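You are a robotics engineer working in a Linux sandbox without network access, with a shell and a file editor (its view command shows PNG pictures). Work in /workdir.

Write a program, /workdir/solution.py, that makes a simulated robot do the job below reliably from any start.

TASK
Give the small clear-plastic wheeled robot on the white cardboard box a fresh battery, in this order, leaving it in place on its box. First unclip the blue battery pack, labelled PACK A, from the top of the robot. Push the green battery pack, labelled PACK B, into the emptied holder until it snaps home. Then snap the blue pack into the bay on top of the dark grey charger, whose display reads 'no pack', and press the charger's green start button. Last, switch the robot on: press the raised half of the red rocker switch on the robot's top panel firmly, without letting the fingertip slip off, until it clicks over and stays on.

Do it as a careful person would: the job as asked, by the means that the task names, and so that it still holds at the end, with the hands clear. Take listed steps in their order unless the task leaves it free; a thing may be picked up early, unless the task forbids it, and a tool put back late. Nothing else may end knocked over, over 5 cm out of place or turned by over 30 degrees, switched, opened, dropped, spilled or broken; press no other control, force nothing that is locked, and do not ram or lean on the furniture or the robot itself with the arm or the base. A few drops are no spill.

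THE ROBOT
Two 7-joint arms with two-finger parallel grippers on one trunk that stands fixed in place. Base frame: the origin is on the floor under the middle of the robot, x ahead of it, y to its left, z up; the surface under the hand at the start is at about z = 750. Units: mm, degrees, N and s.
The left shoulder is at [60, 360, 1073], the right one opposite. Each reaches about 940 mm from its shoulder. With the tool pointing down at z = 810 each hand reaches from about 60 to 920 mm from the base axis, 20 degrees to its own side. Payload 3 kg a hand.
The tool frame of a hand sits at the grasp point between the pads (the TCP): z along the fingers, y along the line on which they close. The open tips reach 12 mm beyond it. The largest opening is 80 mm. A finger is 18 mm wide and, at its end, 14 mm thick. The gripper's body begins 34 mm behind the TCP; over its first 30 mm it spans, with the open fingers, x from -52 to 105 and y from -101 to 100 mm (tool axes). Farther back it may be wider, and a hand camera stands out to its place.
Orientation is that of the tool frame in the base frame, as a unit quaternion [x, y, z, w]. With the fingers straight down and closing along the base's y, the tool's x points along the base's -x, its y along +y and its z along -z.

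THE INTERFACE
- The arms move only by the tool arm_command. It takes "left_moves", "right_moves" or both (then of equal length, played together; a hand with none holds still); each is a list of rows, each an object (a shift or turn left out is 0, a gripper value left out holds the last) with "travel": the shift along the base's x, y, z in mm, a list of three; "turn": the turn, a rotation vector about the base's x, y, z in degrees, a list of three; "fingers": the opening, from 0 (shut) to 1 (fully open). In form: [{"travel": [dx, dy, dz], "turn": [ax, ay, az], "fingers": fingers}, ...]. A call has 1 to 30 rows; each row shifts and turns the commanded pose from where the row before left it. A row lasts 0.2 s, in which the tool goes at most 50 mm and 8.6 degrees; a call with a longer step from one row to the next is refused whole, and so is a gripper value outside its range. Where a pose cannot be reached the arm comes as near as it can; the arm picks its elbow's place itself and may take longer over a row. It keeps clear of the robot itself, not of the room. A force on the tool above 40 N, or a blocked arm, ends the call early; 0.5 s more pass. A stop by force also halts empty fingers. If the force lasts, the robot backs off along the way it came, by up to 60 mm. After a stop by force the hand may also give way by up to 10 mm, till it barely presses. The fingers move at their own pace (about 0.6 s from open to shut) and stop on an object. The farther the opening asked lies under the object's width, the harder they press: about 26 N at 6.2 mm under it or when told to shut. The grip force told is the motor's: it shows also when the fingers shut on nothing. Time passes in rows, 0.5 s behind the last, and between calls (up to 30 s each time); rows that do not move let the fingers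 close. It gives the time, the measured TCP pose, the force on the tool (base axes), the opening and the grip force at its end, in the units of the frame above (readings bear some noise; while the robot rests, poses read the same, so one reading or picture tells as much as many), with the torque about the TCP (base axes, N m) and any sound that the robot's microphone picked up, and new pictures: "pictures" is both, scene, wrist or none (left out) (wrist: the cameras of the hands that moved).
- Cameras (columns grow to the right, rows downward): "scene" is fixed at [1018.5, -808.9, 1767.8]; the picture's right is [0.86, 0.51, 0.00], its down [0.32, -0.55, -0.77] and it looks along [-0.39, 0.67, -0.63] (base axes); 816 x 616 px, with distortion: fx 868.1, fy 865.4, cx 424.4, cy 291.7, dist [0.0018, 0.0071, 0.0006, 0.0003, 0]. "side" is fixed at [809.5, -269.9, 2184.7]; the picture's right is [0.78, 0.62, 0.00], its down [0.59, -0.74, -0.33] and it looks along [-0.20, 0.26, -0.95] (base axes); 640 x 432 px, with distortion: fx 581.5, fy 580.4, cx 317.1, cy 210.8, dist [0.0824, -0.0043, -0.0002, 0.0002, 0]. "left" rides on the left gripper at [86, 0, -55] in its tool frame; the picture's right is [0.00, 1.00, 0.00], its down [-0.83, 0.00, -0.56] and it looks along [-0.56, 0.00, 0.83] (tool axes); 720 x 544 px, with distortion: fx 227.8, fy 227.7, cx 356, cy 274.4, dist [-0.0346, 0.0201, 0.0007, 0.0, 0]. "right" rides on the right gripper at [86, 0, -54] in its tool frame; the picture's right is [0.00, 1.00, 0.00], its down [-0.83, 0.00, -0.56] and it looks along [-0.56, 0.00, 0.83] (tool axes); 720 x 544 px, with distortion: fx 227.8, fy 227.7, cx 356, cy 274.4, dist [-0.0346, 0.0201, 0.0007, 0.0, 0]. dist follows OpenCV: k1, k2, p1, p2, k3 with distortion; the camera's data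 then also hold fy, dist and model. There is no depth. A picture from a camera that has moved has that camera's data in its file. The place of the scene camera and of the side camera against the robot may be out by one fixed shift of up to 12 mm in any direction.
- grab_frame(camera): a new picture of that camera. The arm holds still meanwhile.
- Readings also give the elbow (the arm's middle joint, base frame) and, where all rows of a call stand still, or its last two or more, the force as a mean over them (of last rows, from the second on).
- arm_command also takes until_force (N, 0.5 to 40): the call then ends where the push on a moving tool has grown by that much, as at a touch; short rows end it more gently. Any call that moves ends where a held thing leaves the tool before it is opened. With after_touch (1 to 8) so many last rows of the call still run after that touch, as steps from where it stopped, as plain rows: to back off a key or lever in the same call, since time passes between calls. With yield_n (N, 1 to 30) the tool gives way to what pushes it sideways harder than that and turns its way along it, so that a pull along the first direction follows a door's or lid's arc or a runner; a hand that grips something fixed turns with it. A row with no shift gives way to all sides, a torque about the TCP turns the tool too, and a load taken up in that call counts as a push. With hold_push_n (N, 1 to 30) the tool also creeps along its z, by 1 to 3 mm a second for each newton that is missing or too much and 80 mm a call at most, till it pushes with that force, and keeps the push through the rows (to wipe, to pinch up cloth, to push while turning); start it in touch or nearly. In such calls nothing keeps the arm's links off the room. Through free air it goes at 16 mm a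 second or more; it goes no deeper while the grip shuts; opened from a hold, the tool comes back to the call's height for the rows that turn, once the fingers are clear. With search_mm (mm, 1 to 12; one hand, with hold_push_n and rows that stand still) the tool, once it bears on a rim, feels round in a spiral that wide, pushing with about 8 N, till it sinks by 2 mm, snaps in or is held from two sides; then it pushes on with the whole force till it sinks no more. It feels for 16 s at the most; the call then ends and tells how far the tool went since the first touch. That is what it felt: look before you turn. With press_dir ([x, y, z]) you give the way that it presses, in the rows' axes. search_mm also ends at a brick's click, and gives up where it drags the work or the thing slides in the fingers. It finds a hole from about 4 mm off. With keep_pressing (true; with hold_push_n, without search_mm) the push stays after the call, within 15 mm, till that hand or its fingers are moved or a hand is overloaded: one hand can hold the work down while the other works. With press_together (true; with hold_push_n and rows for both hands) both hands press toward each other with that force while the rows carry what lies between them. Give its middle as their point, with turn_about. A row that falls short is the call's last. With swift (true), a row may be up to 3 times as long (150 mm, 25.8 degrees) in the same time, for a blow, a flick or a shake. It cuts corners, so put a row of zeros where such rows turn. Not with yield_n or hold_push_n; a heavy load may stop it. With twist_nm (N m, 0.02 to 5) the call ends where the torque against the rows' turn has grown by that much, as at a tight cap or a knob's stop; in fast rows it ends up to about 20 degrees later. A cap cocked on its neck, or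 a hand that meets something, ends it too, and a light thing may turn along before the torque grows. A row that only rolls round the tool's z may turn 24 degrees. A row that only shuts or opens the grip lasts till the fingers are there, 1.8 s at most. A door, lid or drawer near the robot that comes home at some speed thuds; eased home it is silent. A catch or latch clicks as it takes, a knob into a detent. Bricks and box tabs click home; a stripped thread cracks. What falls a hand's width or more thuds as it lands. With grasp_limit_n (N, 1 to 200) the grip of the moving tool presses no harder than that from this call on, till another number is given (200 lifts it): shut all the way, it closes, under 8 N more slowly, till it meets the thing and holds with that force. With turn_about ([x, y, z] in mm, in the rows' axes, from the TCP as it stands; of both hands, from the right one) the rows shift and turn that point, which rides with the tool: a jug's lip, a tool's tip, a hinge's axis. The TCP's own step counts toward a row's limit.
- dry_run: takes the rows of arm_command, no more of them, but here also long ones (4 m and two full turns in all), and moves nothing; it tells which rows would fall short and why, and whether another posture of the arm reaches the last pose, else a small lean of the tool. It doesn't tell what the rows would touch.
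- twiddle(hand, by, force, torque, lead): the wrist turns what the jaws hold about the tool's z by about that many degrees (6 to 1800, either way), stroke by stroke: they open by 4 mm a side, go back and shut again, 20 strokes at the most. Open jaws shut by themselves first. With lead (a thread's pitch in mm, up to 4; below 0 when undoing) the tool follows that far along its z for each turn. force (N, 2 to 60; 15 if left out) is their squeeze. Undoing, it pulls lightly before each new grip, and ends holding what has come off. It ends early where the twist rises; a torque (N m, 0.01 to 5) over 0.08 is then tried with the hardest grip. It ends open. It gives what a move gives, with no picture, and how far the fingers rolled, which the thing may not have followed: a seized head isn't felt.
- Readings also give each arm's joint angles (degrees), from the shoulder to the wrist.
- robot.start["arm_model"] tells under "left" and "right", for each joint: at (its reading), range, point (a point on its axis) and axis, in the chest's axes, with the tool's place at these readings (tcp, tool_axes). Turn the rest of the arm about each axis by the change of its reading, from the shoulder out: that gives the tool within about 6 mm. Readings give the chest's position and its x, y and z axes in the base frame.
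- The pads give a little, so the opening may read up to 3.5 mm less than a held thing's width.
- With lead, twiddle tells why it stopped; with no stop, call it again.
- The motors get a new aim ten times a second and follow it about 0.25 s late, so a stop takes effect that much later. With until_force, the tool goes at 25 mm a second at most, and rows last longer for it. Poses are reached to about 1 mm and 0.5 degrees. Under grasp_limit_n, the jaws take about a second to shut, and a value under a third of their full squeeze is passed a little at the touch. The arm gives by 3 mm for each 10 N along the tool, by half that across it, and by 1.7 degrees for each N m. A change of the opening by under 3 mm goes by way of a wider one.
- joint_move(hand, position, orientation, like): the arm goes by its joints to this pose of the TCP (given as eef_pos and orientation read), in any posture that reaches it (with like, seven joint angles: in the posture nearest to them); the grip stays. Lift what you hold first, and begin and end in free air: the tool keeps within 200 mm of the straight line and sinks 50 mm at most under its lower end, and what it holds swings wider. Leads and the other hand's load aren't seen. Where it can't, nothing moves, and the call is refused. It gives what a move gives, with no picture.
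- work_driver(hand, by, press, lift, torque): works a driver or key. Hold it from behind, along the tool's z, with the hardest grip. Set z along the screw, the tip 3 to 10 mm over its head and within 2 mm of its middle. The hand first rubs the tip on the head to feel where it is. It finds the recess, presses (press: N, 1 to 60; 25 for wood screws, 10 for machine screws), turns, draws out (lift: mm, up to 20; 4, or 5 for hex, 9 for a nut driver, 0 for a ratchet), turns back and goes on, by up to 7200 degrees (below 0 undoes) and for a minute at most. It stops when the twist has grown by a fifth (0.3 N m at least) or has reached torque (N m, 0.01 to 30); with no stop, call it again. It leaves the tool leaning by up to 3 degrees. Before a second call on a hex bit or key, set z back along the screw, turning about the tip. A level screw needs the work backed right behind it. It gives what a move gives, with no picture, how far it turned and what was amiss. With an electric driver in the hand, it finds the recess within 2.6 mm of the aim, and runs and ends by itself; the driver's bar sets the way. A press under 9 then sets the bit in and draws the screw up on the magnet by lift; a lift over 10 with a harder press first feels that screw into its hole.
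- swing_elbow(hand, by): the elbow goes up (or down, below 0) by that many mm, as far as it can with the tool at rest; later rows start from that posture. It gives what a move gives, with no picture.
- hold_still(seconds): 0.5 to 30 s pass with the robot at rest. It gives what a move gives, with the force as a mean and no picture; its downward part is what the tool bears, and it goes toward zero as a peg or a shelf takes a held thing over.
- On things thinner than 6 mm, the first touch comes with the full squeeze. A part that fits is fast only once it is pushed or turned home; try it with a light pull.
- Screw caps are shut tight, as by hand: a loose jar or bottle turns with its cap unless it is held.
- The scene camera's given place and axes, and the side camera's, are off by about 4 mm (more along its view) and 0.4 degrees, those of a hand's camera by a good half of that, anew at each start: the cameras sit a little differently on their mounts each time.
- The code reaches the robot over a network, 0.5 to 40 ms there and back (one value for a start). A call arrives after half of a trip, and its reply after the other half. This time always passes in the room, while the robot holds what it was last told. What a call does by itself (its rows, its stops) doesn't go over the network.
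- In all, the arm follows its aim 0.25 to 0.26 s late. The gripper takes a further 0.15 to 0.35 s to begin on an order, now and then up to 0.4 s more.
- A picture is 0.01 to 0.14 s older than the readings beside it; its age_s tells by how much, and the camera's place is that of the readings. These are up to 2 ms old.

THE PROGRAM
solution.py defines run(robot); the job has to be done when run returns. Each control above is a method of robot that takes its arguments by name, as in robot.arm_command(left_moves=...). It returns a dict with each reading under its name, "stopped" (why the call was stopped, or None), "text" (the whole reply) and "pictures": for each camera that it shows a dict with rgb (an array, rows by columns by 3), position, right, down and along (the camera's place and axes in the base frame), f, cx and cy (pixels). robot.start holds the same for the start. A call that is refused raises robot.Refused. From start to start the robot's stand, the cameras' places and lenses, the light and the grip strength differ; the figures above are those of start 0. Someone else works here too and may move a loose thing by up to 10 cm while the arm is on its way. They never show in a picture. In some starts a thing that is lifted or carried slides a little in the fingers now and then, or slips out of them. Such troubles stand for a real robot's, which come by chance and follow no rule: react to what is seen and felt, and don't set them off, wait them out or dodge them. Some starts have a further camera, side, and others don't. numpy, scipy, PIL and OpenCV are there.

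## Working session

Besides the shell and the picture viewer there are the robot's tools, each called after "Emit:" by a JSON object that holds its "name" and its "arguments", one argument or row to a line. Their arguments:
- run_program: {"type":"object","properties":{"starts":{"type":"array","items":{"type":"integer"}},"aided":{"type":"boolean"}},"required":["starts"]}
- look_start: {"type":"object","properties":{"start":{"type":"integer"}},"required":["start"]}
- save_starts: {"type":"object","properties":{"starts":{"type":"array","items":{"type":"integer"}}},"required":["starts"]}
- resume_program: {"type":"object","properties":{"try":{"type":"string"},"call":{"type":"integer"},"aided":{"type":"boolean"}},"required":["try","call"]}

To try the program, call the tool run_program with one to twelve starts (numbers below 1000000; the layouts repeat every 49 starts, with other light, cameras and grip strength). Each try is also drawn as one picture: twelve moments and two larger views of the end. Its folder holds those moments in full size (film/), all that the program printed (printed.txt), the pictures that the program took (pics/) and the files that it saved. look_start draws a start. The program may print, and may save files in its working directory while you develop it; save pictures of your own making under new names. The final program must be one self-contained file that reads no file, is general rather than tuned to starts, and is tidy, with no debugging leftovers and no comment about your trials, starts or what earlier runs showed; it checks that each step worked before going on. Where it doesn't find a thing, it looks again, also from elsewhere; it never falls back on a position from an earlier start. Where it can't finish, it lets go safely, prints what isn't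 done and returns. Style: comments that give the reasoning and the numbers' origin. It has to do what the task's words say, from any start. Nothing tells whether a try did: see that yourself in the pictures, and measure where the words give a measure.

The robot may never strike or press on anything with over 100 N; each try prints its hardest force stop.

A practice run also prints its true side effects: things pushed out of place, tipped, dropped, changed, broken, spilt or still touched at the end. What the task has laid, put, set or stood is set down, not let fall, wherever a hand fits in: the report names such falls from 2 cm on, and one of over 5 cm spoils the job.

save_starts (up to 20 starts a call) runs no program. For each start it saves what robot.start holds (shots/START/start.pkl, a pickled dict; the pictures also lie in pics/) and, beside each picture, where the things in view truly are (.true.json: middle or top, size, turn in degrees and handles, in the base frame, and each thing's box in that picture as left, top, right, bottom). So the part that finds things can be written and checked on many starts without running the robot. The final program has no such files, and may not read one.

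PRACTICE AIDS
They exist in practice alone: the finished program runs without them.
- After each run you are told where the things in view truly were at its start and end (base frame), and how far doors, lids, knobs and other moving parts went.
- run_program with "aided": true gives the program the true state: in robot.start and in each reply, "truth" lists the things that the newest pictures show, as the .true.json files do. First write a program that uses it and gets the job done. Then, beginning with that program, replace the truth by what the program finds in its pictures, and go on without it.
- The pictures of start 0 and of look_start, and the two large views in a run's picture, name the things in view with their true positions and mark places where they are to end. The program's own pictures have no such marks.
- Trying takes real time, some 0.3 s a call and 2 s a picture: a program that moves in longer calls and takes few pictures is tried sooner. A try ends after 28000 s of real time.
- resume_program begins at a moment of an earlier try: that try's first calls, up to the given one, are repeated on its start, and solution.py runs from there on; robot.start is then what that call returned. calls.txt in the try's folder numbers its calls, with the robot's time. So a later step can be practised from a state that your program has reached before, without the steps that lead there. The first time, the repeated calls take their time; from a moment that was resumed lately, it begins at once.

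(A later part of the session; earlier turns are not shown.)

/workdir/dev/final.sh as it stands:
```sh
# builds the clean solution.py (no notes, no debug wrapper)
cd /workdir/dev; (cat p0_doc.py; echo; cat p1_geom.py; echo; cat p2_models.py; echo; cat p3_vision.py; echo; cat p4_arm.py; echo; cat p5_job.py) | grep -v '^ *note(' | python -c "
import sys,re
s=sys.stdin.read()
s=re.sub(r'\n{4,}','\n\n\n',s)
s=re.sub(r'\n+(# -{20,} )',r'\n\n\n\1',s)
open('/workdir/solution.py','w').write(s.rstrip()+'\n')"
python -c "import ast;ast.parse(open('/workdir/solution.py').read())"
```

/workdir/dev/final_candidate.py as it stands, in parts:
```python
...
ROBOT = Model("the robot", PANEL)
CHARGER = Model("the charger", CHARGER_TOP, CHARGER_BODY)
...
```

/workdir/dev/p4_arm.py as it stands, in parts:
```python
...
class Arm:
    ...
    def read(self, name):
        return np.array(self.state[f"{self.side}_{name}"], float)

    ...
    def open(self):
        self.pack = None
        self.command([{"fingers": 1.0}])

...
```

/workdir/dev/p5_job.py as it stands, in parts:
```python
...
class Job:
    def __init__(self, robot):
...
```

Emit:
{"name": "run_program", "arguments": {
  "starts": [10,11,12,13,14,22,23,25],
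  "aided": true
}}

```text
start 10: the program ran to its end; ended at 218 s after 145 calls; force stops 0; side effects: none; picture: runs/049_start10/film.png
truly, at the start (base frame, mm): wheeled chassis middle [781.0, 288.0, 857.0], turned -90.0 degrees; pack charger middle [562.0, -200.0, 774.0], turned -90.0 degrees; charger start button middle [533.0, -239.0, 785.0], slid to -0.0 (shut 0.0, open 2.0); chassis power switch middle [758.0, 316.0, 924.0], turned to -12.0 degrees (shut -12.0, open 12.0); roller button middle [754.0, 296.0, 922.0], slid to -0.0 (shut 0.0, open 2.0); kick button middle [754.0, 276.0, 922.0], slid to -0.0 (shut 0.0, open 2.0); speed dial middle [757.0, 250.0, 928.0], turned to 0.0 degrees (shut 0.0, open 270.0); zero button middle [786.0, 312.0, 922.0], slid to -0.0 (shut 0.0, open 2.0); pack charger plug middle [690.0, -360.0, 835.0], turned -90.0 degrees; battery pack middle [824.0, 282.0, 930.0], turned -90.0 degrees
truly, at the end (base frame, mm): wheeled chassis middle [782.0, 288.0, 857.0], turned -90.0 degrees; pack charger middle [562.0, -200.0, 774.0], turned -90.0 degrees; charger start button middle [532.0, -239.0, 785.0], slid to -0.0 (shut 0.0, open 2.0); chassis power switch middle [759.0, 316.0, 924.0], turned to 12.0 degrees (shut -12.0, open 12.0); blue spare wheel middle [510.0, 415.0, 758.0], turned -90.0 degrees; orange ball middle [525.0, 280.0, 785.0], turned -90.0 degrees; board on its block middle [510.0, -390.0, 757.0], turned -90.0 degrees; soldering iron middle [601.0, -530.0, 791.0], turned 0.0 degrees; pack charger plug middle [690.0, -360.0, 835.0], turned -90.0 degrees; white spare wheel middle [535.0, 490.0, 758.0], turned -90.0 degrees; roller button middle [755.0, 296.0, 922.0], slid to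 -0.0 (shut 0.0, open 2.0); motor lead middle [491.0, -293.0, 751.0], turned -65.0 degrees; parts dish middle [525.0, 280.0, 767.0], turned -90.0 degrees; kick button middle [755.0, 276.0, 922.0], slid to -0.0 (shut 0.0, open 2.0); wooden gear middle [709.0, 331.0, 837.0], turned to 0.0 degrees (shut 0.0, open 360.0); speed dial middle [758.0, 250.0, 928.0], turned to 0.0 degrees (shut 0.0, open 270.0)
truly, parts that move: charger start button slides from 0 (shut) to 2 (open) mm: -0 at the start, -0 to 2 on the way, -0 at the end; chassis power switch turns from -12 (shut) to 12 (open) degrees: -12 at the start, -12 to 12 on the way, 12 at the end; roller button slides from 0 (shut) to 2 (open) mm: -0 at the start, -0 to -0 on the way, -0 at the end; kick button slides from 0 (shut) to 2 (open) mm: -0 at the start, -0 to -0 on the way, -0 at the end; speed dial turns from 0 (shut) to 270 (open) degrees: 0 at the start, 0 to 0 on the way, 0 at the end; zero button slides from 0 (shut) to 2 (open) mm: -0 at the start, -0 to -0 on the way, -0 at the end; soldering switch turns from -12 (shut) to 12 (open) degrees: -12 at the start, -12 to -12 on the way, -12 at the end; dribbler roller turns from 0 (shut) to 360 (open) degrees: -0 at the start, -0 to -0 on the way, -0 at the end
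FAULT slide3
Done: pack B is in the robot, pack A is charging and the robot is on.

start 11: the program ran to its end; ended at 240 s after 198 calls; force stops 0; side effects: none; picture: runs/049_start11/film.png
truly, at the start (base frame, mm): wheeled chassis middle [881.0, 238.0, 857.0], turned -90.0 degrees; pack charger middle [662.0, -250.0, 774.0], turned -90.0 degrees; charger start button middle [633.0, -289.0, 785.0], slid to -0.0 (shut 0.0, open 2.0); chassis power switch middle [858.0, 266.0, 924.0], turned to -12.0 degrees (shut -12.0, open 12.0)
truly, at the end (base frame, mm): wheeled chassis middle [882.0, 238.0, 857.0], turned -90.0 degrees; pack charger middle [662.0, -250.0, 774.0], turned -90.0 degrees; charger start button middle [632.0, -289.0, 785.0], slid to -0.0 (shut 0.0, open 2.0); chassis power switch middle [859.0, 266.0, 924.0], turned to 12.0 degrees (shut -12.0, open 12.0); board on its block middle [610.0, -440.0, 757.0], turned -90.0 degrees; blue spare wheel middle [610.0, 365.0, 758.0], turned -90.0 degrees; motor lead middle [591.0, -343.0, 751.0], turned -65.0 degrees; white spare wheel middle [635.0, 440.0, 758.0], turned -90.0 degrees; orange ball middle [625.0, 230.0, 785.0], turned -90.0 degrees; battery pack middle [686.0, -250.0, 800.0], turned -90.0 degrees; soldering iron middle [701.0, -580.0, 791.0], turned 0.0 degrees; pack charger plug middle [790.0, -410.0, 835.0], turned -90.0 degrees; parts dish middle [625.0, 230.0, 767.0], turned -90.0 degrees
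truly, parts that move: charger start button slides from 0 (shut) to 2 (open) mm: -0 at the start, -0 to 2 on the way, -0 at the end; chassis power switch turns from -12 (shut) to 12 (open) degrees: -12 at the start, -12 to 12 on the way, 12 at the end; speed dial turns from 0 (shut) to 270 (open) degrees: 0 at the start, 0 to 0 on the way, 0 at the end; kick button slides from 0 (shut) to 2 (open) mm: -0 at the start, -0 to -0 on the way, -0 at the end; roller button slides from 0 (shut) to 2 (open) mm: -0 at the start, -0 to -0 on the way, -0 at the end; zero button slides from 0 (shut) to 2 (open) mm: -0 at the start, -0 to -0 on the way, -0 at the end; wooden gear turns from 0 (shut) to 360 (open) degrees: 0 at the start, 0 to 0 on the way, 0 at the end; dribbler roller turns from 0 (shut) to 360 (open) degrees: -0 at the start, -0 to -0 on the way, -0 at the end
FAULT slide2
Done: pack B is in the robot, pack A is charging and the robot is on.

start 12: the program ran to its end; ended at 241 s after 163 calls; force stops 0; side effects: none; picture: runs/049_start12/film.png
truly, at the start (base frame, mm): wheeled chassis middle [881.0, 288.0, 857.0], turned -90.0 degrees; pack charger middle [662.0, -200.0, 774.0], turned -90.0 degrees; charger start button middle [633.0, -239.0, 785.0], slid to -0.0 (shut 0.0, open 2.0); chassis power switch middle [858.0, 316.0, 924.0], turned to -12.0 degrees (shut -12.0, open 12.0); spare battery pack middle [625.0, -65.0, 763.0], turned -66.0 degrees; pack charger plug middle [790.0, -360.0, 835.0], turned -90.0 degrees; motor lead middle [591.0, -293.0, 751.0], turned -65.0 degrees
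truly, at the end (base frame, mm): wheeled chassis middle [882.0, 288.0, 857.0], turned -90.0 degrees; pack charger middle [662.0, -200.0, 774.0], turned -90.0 degrees; charger start button middle [632.0, -239.0, 785.0], slid to -0.0 (shut 0.0, open 2.0); chassis power switch middle [859.0, 316.0, 924.0], turned to 12.0 degrees (shut -12.0, open 12.0); blue spare wheel middle [610.0, 415.0, 758.0], turned -90.0 degrees; board on its block middle [610.0, -390.0, 757.0], turned -90.0 degrees; orange ball middle [625.0, 280.0, 785.0], turned -90.0 degrees; motor lead middle [591.0, -293.0, 751.0], turned -65.0 degrees; white spare wheel middle [635.0, 490.0, 758.0], turned -90.0 degrees; soldering iron middle [701.0, -530.0, 791.0], turned 0.0 degrees; parts dish middle [625.0, 280.0, 767.0], turned -90.0 degrees; pack charger plug middle [790.0, -360.0, 835.0], turned -90.0 degrees; soldering switch middle [630.0, -698.0, 829.0], turned to -12.0 degrees (shut -12.0, open 12.0)
truly, parts that move: charger start button slides from 0 (shut) to 2 (open) mm: -0 at the start, -0 to 2 on the way, -0 at the end; chassis power switch turns from -12 (shut) to 12 (open) degrees: -12 at the start, -12 to 12 on the way, 12 at the end; soldering switch turns from -12 (shut) to 12 (open) degrees: -12 at the start, -12 to -12 on the way, -12 at the end; speed dial turns from 0 (shut) to 270 (open) degrees: 0 at the start, 0 to 0 on the way, 0 at the end; kick button slides from 0 (shut) to 2 (open) mm: -0 at the start, -0 to -0 on the way, -0 at the end; roller button slides from 0 (shut) to 2 (open) mm: -0 at the start, -0 to -0 on the way, -0 at the end; zero button slides from 0 (shut) to 2 (open) mm: -0 at the start, -0 to -0 on the way, -0 at the end; dribbler roller turns from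 0 (shut) to 360 (open) degrees: -0 at the start, -0 to -0 on the way, -0 at the end
FAULT drop2n
Trouble: pack B is not between the fingers.
Done: pack B is in the robot, pack A is charging and the robot is on.

start 13: the program ran to its end; ended at 237 s after 162 calls; force stops 0; side effects: none; picture: runs/049_start13/film.png
truly, at the start (base frame, mm): wheeled chassis middle [831.0, 338.0, 857.0], turned -90.0 degrees; pack charger middle [613.0, -150.0, 774.0], turned -90.0 degrees; charger start button middle [583.0, -189.0, 785.0], slid to -0.0 (shut 0.0, open 2.0); chassis power switch middle [808.0, 366.0, 924.0], turned to -12.0 degrees (shut -12.0, open 12.0)
truly, at the end (base frame, mm): wheeled chassis middle [832.0, 339.0, 857.0], turned -90.0 degrees; pack charger middle [612.0, -150.0, 774.0], turned -90.0 degrees; charger start button middle [582.0, -189.0, 785.0], slid to -0.0 (shut 0.0, open 2.0); chassis power switch middle [809.0, 367.0, 924.0], turned to 12.0 degrees (shut -12.0, open 12.0); orange ball middle [575.0, 330.0, 785.0], turned -90.0 degrees; soldering iron middle [652.0, -480.0, 791.0], turned 0.0 degrees; blue spare wheel middle [560.0, 465.0, 758.0], turned -90.0 degrees; board on its block middle [560.0, -340.0, 757.0], turned -90.0 degrees; parts dish middle [575.0, 330.0, 767.0], turned -90.0 degrees; soldering switch middle [580.0, -648.0, 829.0], turned to -12.0 degrees (shut -12.0, open 12.0); white spare wheel middle [585.0, 540.0, 758.0], turned -90.0 degrees; roller button middle [805.0, 347.0, 922.0], slid to -0.0 (shut 0.0, open 2.0); pack charger plug middle [740.0, -310.0, 835.0], turned -90.0 degrees; wheel brush middle [570.0, 225.0, 767.0], turned -10.0 degrees; motor lead middle [541.0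, -243.0, 751.0], turned -65.0 degrees; kick button middle [805.0, 327.0, 922.0], slid to -0.0 (shut 0.0, open 2.0)
truly, parts that move: charger start button slides from 0 (shut) to 2 (open) mm: -0 at the start, -0 to 2 on the way, -0 at the end; chassis power switch turns from -12 (shut) to 12 (open) degrees: -12 at the start, -12 to 12 on the way, 12 at the end; soldering switch turns from -12 (shut) to 12 (open) degrees: -12 at the start, -12 to -12 on the way, -12 at the end; heat dial turns from 0 (shut) to 270 (open) degrees: 135 at the start, 135 to 135 on the way, 135 at the end; speed dial turns from 0 (shut) to 270 (open) degrees: 0 at the start, 0 to 0 on the way, 0 at the end; kick button slides from 0 (shut) to 2 (open) mm: -0 at the start, -0 to -0 on the way, -0 at the end; roller button slides from 0 (shut) to 2 (open) mm: -0 at the start, -0 to -0 on the way, -0 at the end; zero button slides from 0 (shut) to 2 (open) mm: -0 at the start, -0 to -0 on the way, -0 at the end
FAULT drop2
Trouble: pack B is not between the fingers.
Done: pack B is in the robot, pack A is charging and the robot is on.

start 14: the program ran to its end; ended at 318 s after 226 calls; force stops 0; side effects: none; picture: runs/049_start14/film.png
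truly, at the start (base frame, mm): wheeled chassis middle [831.0, 288.0, 857.0], turned -90.0 degrees; pack charger middle [612.0, -200.0, 774.0], turned -90.0 degrees; charger start button middle [583.0, -239.0, 785.0], slid to -0.0 (shut 0.0, open 2.0); chassis power switch middle [808.0, 316.0, 924.0], turned to -12.0 degrees (shut -12.0, open 12.0); speed dial middle [807.0, 250.0, 928.0], turned to 0.0 degrees (shut 0.0, open 270.0); kick button middle [804.0, 276.0, 922.0], slid to -0.0 (shut 0.0, open 2.0); roller button middle [804.0, 296.0, 922.0], slid to -0.0 (shut 0.0, open 2.0); zero button middle [836.0, 312.0, 922.0], slid to -0.0 (shut 0.0, open 2.0); battery pack middle [874.0, 282.0, 930.0], turned -90.0 degrees; orange ball middle [575.0, 280.0, 785.0], turned -90.0 degrees; wooden gear middle [758.0, 331.0, 837.0], turned to 0.0 degrees (shut 0.0, open 360.0); dribbler roller middle [760.0, 279.0, 828.0], turned to -0.0 degrees (shut 0.0, open 360.0); wheel brush middle [570.0, 175.0, 767.0], turned -10.0 degrees; parts dish middle [575.0, 280.0, 767.0], turned -90.0 degrees; kicker plate middle [774.0, 280.0, 802.0], slid to -0.0 (shut 0.0, open 12.0); second spoked wheel middle [788.0, 194.0, 806.0], turned to -0.0 degrees (shut 0.0, open 360.0)
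truly, at the end (base frame, mm): wheeled chassis middle [831.0, 288.0, 857.0], turned -90.0 degrees; pack charger middle [612.0, -201.0, 774.0], turned -90.0 degrees; charger start button middle [582.0, -240.0, 785.0], slid to -0.0 (shut 0.0, open 2.0); chassis power switch middle [808.0, 316.0, 924.0], turned to 12.0 degrees (shut -12.0, open 12.0); blue spare wheel middle [560.0, 415.0, 758.0], turned -90.0 degrees; board on its block middle [560.0, -390.0, 757.0], turned -90.0 degrees; orange ball middle [575.0, 280.0, 785.0], turned -90.0 degrees; soldering iron middle [651.0, -530.0, 791.0], turned 0.0 degrees; white spare wheel middle [585.0, 490.0, 758.0], turned -90.0 degrees; motor lead middle [541.0, -293.0, 751.0], turned -65.0 degrees; parts dish middle [575.0, 280.0, 767.0], turned -90.0 degrees; pack charger plug middle [740.0, -360.0, 835.0], turned -90.0 degrees; roller button middle [804.0, 296.0, 922.0], slid to -0.0 (shut 0.0, open 2.0); wooden gear middle [758.0, 332.0, 837.0], turned to -0.0 degrees (shut 0.0, open 360.0); soldering switch middle [580.0, -698.0, 829.0], turned to -12.0 degrees (shut -12.0, open 12.0); kick button middle [804.0, 276.0, 922.0], slid to -0.0 (shut 0.0, open 2.0)
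truly, parts that move: charger start button slides from 0 (shut) to 2 (open) mm: -0 at the start, -0 to 2 on the way, -0 at the end; chassis power switch turns from -12 (shut) to 12 (open) degrees: -12 at the start, -12 to 12 on the way, 12 at the end; speed dial turns from 0 (shut) to 270 (open) degrees: 0 at the start, 0 to 0 on the way, 0 at the end; kick button slides from 0 (shut) to 2 (open) mm: -0 at the start, -0 to -0 on the way, -0 at the end; roller button slides from 0 (shut) to 2 (open) mm: -0 at the start, -0 to -0 on the way, -0 at the end; zero button slides from 0 (shut) to 2 (open) mm: -0 at the start, -0 to -0 on the way, -0 at the end; wooden gear turns from 0 (shut) to 360 (open) degrees: 0 at the start, 0 to 0 on the way, -0 at the end; dribbler roller turns from 0 (shut) to 360 (open) degrees: -0 at the start, -0 to -0 on the way, 0 at the end
FAULT move180
Trouble: the left hand has fallen short.
Done: pack B is in the robot, pack A is charging and the robot is on.

start 22: the program ran to its end; ended at 215 s after 144 calls; force stops 0; side effects: none; picture: runs/049_start22/film.png
truly, at the start (base frame, mm): wheeled chassis middle [881.0, 288.0, 857.0], turned -90.0 degrees; pack charger middle [663.0, -200.0, 774.0], turned -90.0 degrees; charger start button middle [633.0, -239.0, 785.0], slid to -0.0 (shut 0.0, open 2.0); chassis power switch middle [858.0, 316.0, 924.0], turned to -12.0 degrees (shut -12.0, open 12.0); spare battery pack middle [625.0, -65.0, 763.0], turned -66.0 degrees
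truly, at the end (base frame, mm): wheeled chassis middle [882.0, 289.0, 857.0], turned -90.0 degrees; pack charger middle [661.0, -200.0, 774.0], turned -90.0 degrees; charger start button middle [632.0, -239.0, 785.0], slid to -0.0 (shut 0.0, open 2.0); chassis power switch middle [859.0, 317.0, 924.0], turned to 12.0 degrees (shut -12.0, open 12.0); blue spare wheel middle [610.0, 415.0, 758.0], turned -90.0 degrees; board on its block middle [610.0, -390.0, 757.0], turned -90.0 degrees; orange ball middle [625.0, 280.0, 785.0], turned -90.0 degrees; white spare wheel middle [635.0, 490.0, 758.0], turned -90.0 degrees; motor lead middle [591.0, -293.0, 751.0], turned -65.0 degrees; soldering iron middle [702.0, -530.0, 791.0], turned 0.0 degrees; parts dish middle [625.0, 280.0, 767.0], turned -90.0 degrees; pack charger plug middle [790.0, -360.0, 835.0], turned -90.0 degrees; soldering switch middle [630.0, -698.0, 829.0], turned to -12.0 degrees (shut -12.0, open 12.0)
truly, parts that move: charger start button slides from 0 (shut) to 2 (open) mm: -0 at the start, -0 to 2 on the way, -0 at the end; chassis power switch turns from -12 (shut) to 12 (open) degrees: -12 at the start, -12 to 12 on the way, 12 at the end; soldering switch turns from -12 (shut) to 12 (open) degrees: -12 at the start, -12 to -12 on the way, -12 at the end; speed dial turns from 0 (shut) to 270 (open) degrees: 0 at the start, 0 to 0 on the way, 0 at the end; kick button slides from 0 (shut) to 2 (open) mm: -0 at the start, -0 to -0 on the way, -0 at the end; roller button slides from 0 (shut) to 2 (open) mm: -0 at the start, -0 to -0 on the way, -0 at the end; zero button slides from 0 (shut) to 2 (open) mm: -0 at the start, -0 to -0 on the way, -0 at the end; dribbler roller turns from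 0 (shut) to 360 (open) degrees: -0 at the start, -0 to -0 on the way, 0 at the end
FAULT slide2
Done: pack B is in the robot, pack A is charging and the robot is on.

start 23: the program ran to its end; ended at 238 s after 171 calls; force stops 0; side effects: none; picture: runs/049_start23/film.png
truly, at the start (base frame, mm): wheeled chassis middle [831.0, 338.0, 857.0], turned -90.0 degrees; pack charger middle [612.0, -150.0, 774.0], turned -90.0 degrees; charger start button middle [583.0, -189.0, 785.0], slid to -0.0 (shut 0.0, open 2.0); chassis power switch middle [808.0, 366.0, 924.0], turned to -12.0 degrees (shut -12.0, open 12.0)
truly, at the end (base frame, mm): wheeled chassis middle [833.0, 339.0, 857.0], turned -90.0 degrees; pack charger middle [612.0, -150.0, 774.0], turned -90.0 degrees; charger start button middle [582.0, -189.0, 785.0], slid to -0.0 (shut 0.0, open 2.0); chassis power switch middle [809.0, 367.0, 924.0], turned to 12.0 degrees (shut -12.0, open 12.0); orange ball middle [575.0, 330.0, 785.0], turned -90.0 degrees; soldering iron middle [651.0, -480.0, 791.0], turned 0.0 degrees; blue spare wheel middle [560.0, 465.0, 758.0], turned -90.0 degrees; board on its block middle [560.0, -340.0, 757.0], turned -90.0 degrees; parts dish middle [575.0, 330.0, 767.0], turned -90.0 degrees; soldering switch middle [580.0, -648.0, 829.0], turned to -12.0 degrees (shut -12.0, open 12.0); white spare wheel middle [585.0, 540.0, 758.0], turned -90.0 degrees; pack charger plug middle [740.0, -310.0, 835.0], turned -90.0 degrees; roller button middle [805.0, 347.0, 922.0], slid to -0.0 (shut 0.0, open 2.0); motor lead middle [541.0, -243.0, 751.0], turned -65.0 degrees; wheel brush middle [570.0, 225.0, 767.0], turned -10.0 degrees;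 kick button middle [806.0, 327.0, 922.0], slid to -0.0 (shut 0.0, open 2.0)
truly, parts that move: charger start button slides from 0 (shut) to 2 (open) mm: -0 at the start, -0 to 2 on the way, -0 at the end; chassis power switch turns from -12 (shut) to 12 (open) degrees: -12 at the start, -12 to 12 on the way, 12 at the end; soldering switch turns from -12 (shut) to 12 (open) degrees: -12 at the start, -12 to -12 on the way, -12 at the end; heat dial turns from 0 (shut) to 270 (open) degrees: 135 at the start, 135 to 135 on the way, 135 at the end; speed dial turns from 0 (shut) to 270 (open) degrees: 0 at the start, 0 to 0 on the way, 0 at the end; kick button slides from 0 (shut) to 2 (open) mm: -0 at the start, -0 to -0 on the way, -0 at the end; roller button slides from 0 (shut) to 2 (open) mm: -0 at the start, -0 to -0 on the way, -0 at the end; zero button slides from 0 (shut) to 2 (open) mm: -0 at the start, -0 to -0 on the way, -0 at the end
FAULT drop2
Trouble: pack B is not between the fingers.
Done: pack B is in the robot, pack A is charging and the robot is on.

start 25: the program ran to its end; ended at 351 s after 255 calls; force stops 0; side effects: none; picture: runs/049_start25/film.png
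truly, at the start (base frame, mm): wheeled chassis middle [781.0, 288.0, 857.0], turned -90.0 degrees; pack charger middle [562.0, -200.0, 774.0], turned -90.0 degrees; charger start button middle [533.0, -239.0, 785.0], slid to -0.0 (shut 0.0, open 2.0); chassis power switch middle [758.0, 316.0, 924.0], turned to -12.0 degrees (shut -12.0, open 12.0); roller button middle [754.0, 296.0, 922.0], slid to -0.0 (shut 0.0, open 2.0); kick button middle [754.0, 276.0, 922.0], slid to -0.0 (shut 0.0, open 2.0); speed dial middle [757.0, 250.0, 928.0], turned to 0.0 degrees (shut 0.0, open 270.0); zero button middle [786.0, 312.0, 922.0], slid to -0.0 (shut 0.0, open 2.0); pack charger plug middle [690.0, -360.0, 835.0], turned -90.0 degrees; wooden gear middle [708.0, 331.0, 837.0], turned to 0.0 degrees (shut 0.0, open 360.0); battery pack middle [824.0, 282.0, 930.0], turned -90.0 degrees
truly, at the end (base frame, mm): wheeled chassis middle [782.0, 289.0, 857.0], turned -90.0 degrees; pack charger middle [562.0, -200.0, 774.0], turned -90.0 degrees; charger start button middle [532.0, -239.0, 785.0], slid to -0.0 (shut 0.0, open 2.0); chassis power switch middle [758.0, 317.0, 924.0], turned to 12.0 degrees (shut -12.0, open 12.0); blue spare wheel middle [510.0, 415.0, 758.0], turned -90.0 degrees; orange ball middle [525.0, 280.0, 785.0], turned -90.0 degrees; board on its block middle [510.0, -390.0, 757.0], turned -90.0 degrees; soldering iron middle [601.0, -530.0, 791.0], turned 0.0 degrees; pack charger plug middle [690.0, -360.0, 835.0], turned -90.0 degrees; white spare wheel middle [535.0, 490.0, 758.0], turned -90.0 degrees; roller button middle [755.0, 297.0, 922.0], slid to -0.0 (shut 0.0, open 2.0); kick button middle [755.0, 277.0, 922.0], slid to -0.0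 (shut 0.0, open 2.0); motor lead middle [491.0, -293.0, 751.0], turned -65.0 degrees; parts dish middle [525.0, 280.0, 767.0], turned -90.0 degrees; wooden gear middle [708.0, 332.0, 837.0], turned to -0.0 degrees (shut 0.0, open 360.0); speed dial middle [758.0, 251.0, 928.0], turned to 0.0 degrees (shut 0.0, open 270.0)
truly, parts that move: charger start button slides from 0 (shut) to 2 (open) mm: -0 at the start, -0 to 2 on the way, -0 at the end; chassis power switch turns from -12 (shut) to 12 (open) degrees: -12 at the start, -12 to 12 on the way, 12 at the end; roller button slides from 0 (shut) to 2 (open) mm: -0 at the start, -0 to -0 on the way, -0 at the end; kick button slides from 0 (shut) to 2 (open) mm: -0 at the start, -0 to -0 on the way, -0 at the end; speed dial turns from 0 (shut) to 270 (open) degrees: 0 at the start, 0 to 0 on the way, 0 at the end; zero button slides from 0 (shut) to 2 (open) mm: -0 at the start, -0 to -0 on the way, -0 at the end; wooden gear turns from 0 (shut) to 360 (open) degrees: 0 at the start, 0 to 0 on the way, -0 at the end; soldering switch turns from -12 (shut) to 12 (open) degrees: -12 at the start, -12 to -12 on the way, -12 at the end
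FAULT drop2n
Trouble: pack B is not between the fingers.
Trouble: the hand has met something on the way to pack B.
Trouble: the hand has met something on the way to pack B.
Trouble: the charger's display does not show charging.
Done: pack B is in the robot, pack A is charging and the robot is on.
```

```bash
cd /workdir; sh dev/final.sh; wc -l solution.py; awk 'length>120{print FILENAME": "FNR": "length}' solution.py; grep -n "note(\|truth\|open(\|print(" solution.py; python -m pyflakes solution.py 2>&1 | head; sed -n 1,20p solution.py; sed -n '/^# The frames of the robot/,/^def strongest/p' solution.py
```

```text
1214 solution.py
611:    def open(self):
956:            hand.open()
992:        arm.open()
1062:        arm.open()
1171:                arm.open()
1182:                print(f"Trouble: {trouble}.")
1194:                    arm.open()
1212:        print("Not done: " + "; ".join(name for _, name in steps) + ".")
1214:        print("Done: pack B is in the robot, pack A is charging and the robot is on.")
python3.13: No module named pyflakes
"""Gives the wheeled robot a fresh battery pack, puts the old one on charge and switches the robot on.

Everything is found in the pictures of the hands' cameras: first roughly, by matching a drawing of
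each thing against a view of the table from above, then closely, by fitting the drawing's edges.
Every contact is made slowly and ends at a set force. Every step is checked, by the grip's width,
by the catch's snap, by the pack's place or by a display, and is begun again from a fresh look if
it has not worked. Units are mm, degrees and N.
"""

import contextlib
import itertools
import re

import cv2
import numpy as np
from scipy.spatial.transform import Rotation

X, Y, Z = np.eye(3)
TABLE_Z = 750.0  # "about" in the task; it only seeds the searches, the close looks measure heights

# The frames of the robot and of the charger have their origin on the plate of the holder, in its
# middle. The robot is known by its panel alone, which looks the same whatever is in the holder.
SEAT = Pose(PACK_HALF[2] * Z)
ROBOT_SCREEN = rect(-46.0, -31.5, -38.0, 12.0, 5.0)
# Where the rocker is pressed: 3 mm off its middle line, so that the shut fingers (28 mm wide)
# keep clear of the roller button beside it.
ROCKER_RAISED_HALF = np.array([-72.5, 37.0, 10.5])
PANEL = [(rect(-86.0, -26.0, -47.9, 47.9, 0.0), (0.13, 0.34, 0.23), True),
         (ROBOT_SCREEN, (0.03, 0.06, 0.03), False),
         (disc(-67.0, -32.0, 9.5, 10.0), BLACK, False),                     # speed dial
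         (disc(-38.0, 30.0, 5.9, 7.0), WHITE, True),                        # zero button
         (disc(-70.0, 14.0, 5.9, 7.0), (0.90, 0.72, 0.20), True),           # roller button
         (disc(-70.0, -6.0, 5.9, 7.0), (0.20, 0.40, 0.80), True),           # kick button
         (rect(-75.4, -56.2, 28.5, 39.5, 8.3), (0.75, 0.20, 0.20), True)]   # rocker

CONTACTS = [(rect(5.0, 11.0, -29.0, -23.0, 0.0), GOLD, True), (rect(-11.0, -5.0, -29.0, -23.0, 0.0), GOLD, True)]
TAB_HEIGHT = 11.0
HOLDER_PLATE = [(rect(-17.9, 17.9, -39.9, 39.9, 0.0), BLACK, True), *CONTACTS,
                (rect(-11.0, 11.0, 37.5, 40.0, TAB_HEIGHT), BLACK, False),  # the end tabs
                (rect(-11.0, 11.0, -40.0, -37.5, TAB_HEIGHT), BLACK, False)]

CHARGER_SCREEN = rect(-65.0, -43.0, -18.0, 48.0, -2.0)
START_BUTTON = np.array([-53.0, -39.0, 4.0])
CHARGER_BODY = (np.array([-23.6, 0.0, -20.0]), np.array([52.5, 60.0, 17.0]), 3.0, (0.26, 0.32, 0.36))
CHARGER_TOP = [(CHARGER_SCREEN, (0.15, 0.40, 0.20), False),
               (disc(*START_BUTTON[:2], 8.0, START_BUTTON[2]), (0.26, 0.68, 0.38), True),
               (rect(-17.9, 17.9, -41.2, 41.2, -1.0), BLACK, False),        # bay
               *CONTACTS]

PACK_A = pack_model("pack A", PACK_BLUE)
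PACK_B = pack_model("pack B", PACK_GREEN)
ROBOT = Model("the robot", PANEL)
CHARGER = Model("the charger", CHARGER_TOP, CHARGER_BODY)
CLOSE_UP = {ROBOT: Model("the empty holder", HOLDER_PLATE), CHARGER: CHARGER}
HEIGHT = {ROBOT: 167.0, CHARGER: 37.0}                    # of the holder's plate above the table
MIDDLE = {ROBOT: (-43.0, 0.0, 0.0), CHARGER: (-24.0, 0.0, 0.0)}  # of the top, from the holder


class Fingertips:
    """The outline of the two black pads, fully open, in the tool frame."""

    @staticmethod
    def edges(_eye):
        lines = [((9, 40.0, 9.25), (9, 47.5, 9.25), Z), ((9, 49.25, 7.5), (9, 49.3, -4), Y),
                 ((7, 48.1, -6.1), (-7, 48.1, -6.1), Y), ((-9, 41.5, -5.35), (-9, 47.0, -5.35), -Z)]
        rows = []
        for line, side in itertools.product(lines, (-1, 1)):
            start, end, out = np.array(line) * [1, side, 1]
            rows += [(point, unit(end - start), out, np.full(3, 0.4)) for point in np.linspace(start, end, 6)]
        return [np.array(column) for column in zip(*rows)]


# -------------------------------------------------------------------------------------- vision

class View:
    """A picture with its camera, its colours divided by those of the table."""

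    def __init__(self, picture, place=None):
        self.place = np.array(picture["position"] if place is None else place, float)
        self.axes = np.array([picture["right"], picture["down"], picture["along"]], float)
        self.focus = np.array([picture["f"], picture.get("fy", picture["f"])])
        self.centre = np.array([picture["cx"], picture["cy"]])
        self.distortion = np.array(picture.get("dist", np.zeros(5)), float)
        rgb = cv2.GaussianBlur(picture["rgb"].astype(np.float32), (0, 0), 0.6)
        # The table fills most of every picture and is the brighter part of it.
        pixels = rgb[::4, ::4].reshape(-1, 3)
        brightness = pixels.sum(1)
        low, high = np.percentile(brightness, [55, 90])
        self.rgb = rgb / np.median(pixels[(brightness >= low) & (brightness <= high)], axis=0)
        self.clear = np.ones(rgb.shape[:2], np.float32)

    def project(self, points):
        local = (np.asarray(points, float) - self.place) @ self.axes.T
        # Clipped well outside the picture, where the lens formula no longer holds.
        x, y = np.moveaxis(np.clip(local[..., :2] / np.maximum(local[..., 2:], 1e-3), -3, 3), -1, 0)
        k1, k2, p1, p2, k3 = self.distortion
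        r2 = x * x + y * y
        gain = np.maximum(1 + r2 * (k1 + r2 * (k2 + r2 * k3)), 0.5)
        bent = [x * gain + 2 * p1 * x * y + p2 * (r2 + 2 * x * x),
                y * gain + 2 * p2 * x * y + p1 * (r2 + 2 * y * y)]
        return self.centre + self.focus * np.stack(bent, -1)

    def hide(self, points):
        """Ignore what lies behind the convex body with these corners."""
        cv2.fillConvexPoly(self.clear, cv2.convexHull(np.int32(self.project(points))), 0.0)

    def sample(self, pixels):
        """The colours at a grid of pixels, and whether each is in the picture and not hidden."""
        pixels = pixels.astype(np.float32)
        return (cv2.remap(self.rgb, pixels, None, cv2.INTER_LINEAR),
                cv2.remap(self.clear, pixels, None, cv2.INTER_LINEAR) > 0.99)

    def rectify(self, pose, half_x, half_y, pixel):
        """The x-y plane of pose as seen from straight above: columns along x, rows along y."""
        xs, ys = (pixel * np.arange(-round(half / pixel), round(half / pixel) + 1) for half in (half_x, half_y))
        grid = np.stack(np.broadcast_arrays(xs, ys[:, None], 0.0), -1)
        return self.sample(self.project(pose(grid)))


def features(rgb):
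    """Brightness and two hues. The hues count double: most of the clutter is grey or black."""
    return cv2.transform(np.minimum(rgb, 1.2), np.array([[1 / 3, 1 / 3, 1 / 3], [-2, 2, 0], [-1, -1, 2]]))


def match(view, model, around, span, pixel, rest=np.eye(3), headings=range(0, 360, 10)):
    """Where the model's origin, at the height of around and within span of it, fits the view.

    Returns (correlation, pose) of the best few places, best first.
    """
    template, middle, height = model.template(rest, pixel)
    template = cv2.GaussianBlur(features(template), (0, 0), 0.7)
    plane = Pose(around + height * Z)
    half = span + np.hypot(*middle) + pixel * max(template.shape[:2]) / 2
    rgb, seen = view.rectify(plane, half, half, pixel)
    rgb[~seen] = WHITE
    flat = features(rgb)
    side = len(flat)
    centre = (side - 1) / 2
    # A correlation ignores contrast, so on the bare table it would follow noise and shadows;
    # a faint chequer pattern, which no template resembles, gives that a floor.
    chequer = 0.1 * (np.indices((side, side)).sum(0) % 2)[..., None].astype(np.float32)
    found = []
    for heading in headings:
        spin = cv2.getRotationMatrix2D((centre, centre), float(heading), 1)
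        turned = cv2.warpAffine(flat, spin, (side, side), borderValue=(1, 0, 0))
        scores = cv2.matchTemplate(turned + chequer, template, cv2.TM_CCOEFF_NORMED)
        for _ in range(3):
            _, score, _, corner = cv2.minMaxLoc(scores)
            cv2.circle(scores, corner, int(30 / pixel), -1, -1)
            offset = (corner + (np.array(template.shape[1::-1]) - 1) / 2 - centre) * pixel - middle
            axes = turn(Z, heading)
            if np.hypot(*offset) <= span:
                found.append((score, Pose(around + axes @ [*offset, 0], axes @ rest)))
    return strongest(found)


def strongest(found, count=4, apart=30):
```

```bash
cd /workdir/dev; grep -n "View(" p3_vision.py p4_arm.py p5_job.py | cut -c1-140; grep -n "headings" p*.py | cut -c1-120; python - <<'E'
s=open('p3_vision.py').read()
def rep(old,new):
    global s
    assert s.count(old)==1,old
    s=s.replace(old,new)
rep('def __init__(self, picture, place=None):','def __init__(self, picture):')
rep('np.array(picture["position"] if place is None else place, float)','np.array(picture["position"], float)')
rep(', rest=np.eye(3), headings=range(0, 360, 10)):',', rest=np.eye(3)):')
rep('for heading in headings:','for heading in range(0, 360, 10):')
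open('p3_vision.py','w').write(s)
s=open('p2_models.py').read()
rep('''HEIGHT = {ROBOT: 167.0, CHARGER: 37.0}                    # of''','''HEIGHT = {ROBOT: 167.0, CHARGER: 37.0}  # of''')
open('p2_models.py','w').write(s)
E
sh final.sh; cd ..; python - <<'E'
import ast,re,collections
src=open('solution.py').read(); t=ast.parse(src)
names=collections.Counter(re.findall(r'[A-Za-z_]\w*',src))
for n in ast.walk(t):
    if isinstance(n,(ast.FunctionDef,ast.ClassDef)) and names[n.name]<2 and not n.name.startswith('__'): print('unused def',n.name)
    if isinstance(n,ast.Name) and isinstance(n.ctx,ast.Store) and names[n.id]<2: print('unused',n.id)
    if isinstance(n,ast.Attribute) and isinstance(n.ctx,ast.Store) and names[n.attr]<2: print('unused attr',n.attr)
E
cp solution.py dev/final_candidate.py; md5sum solution.py
```

```text
p4_arm.py:155:        view, tool = View(picture), self.pose
p4_arm.py:171:        view = View(picture)
p5_job.py:159:        yield View(self.robot.grab_frame(camera="scene")["pictures"]["scene"]), np.array([700, 100])
p3_vision.py:53:def match(view, model, around, span, pixel, rest=np.eye(3), headings=range(0, 360, 10)):
p3_vision.py:71:    for heading in headings:
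unused def run
557be01d5ec5bea120844b58dc6682e6  solution.py
```

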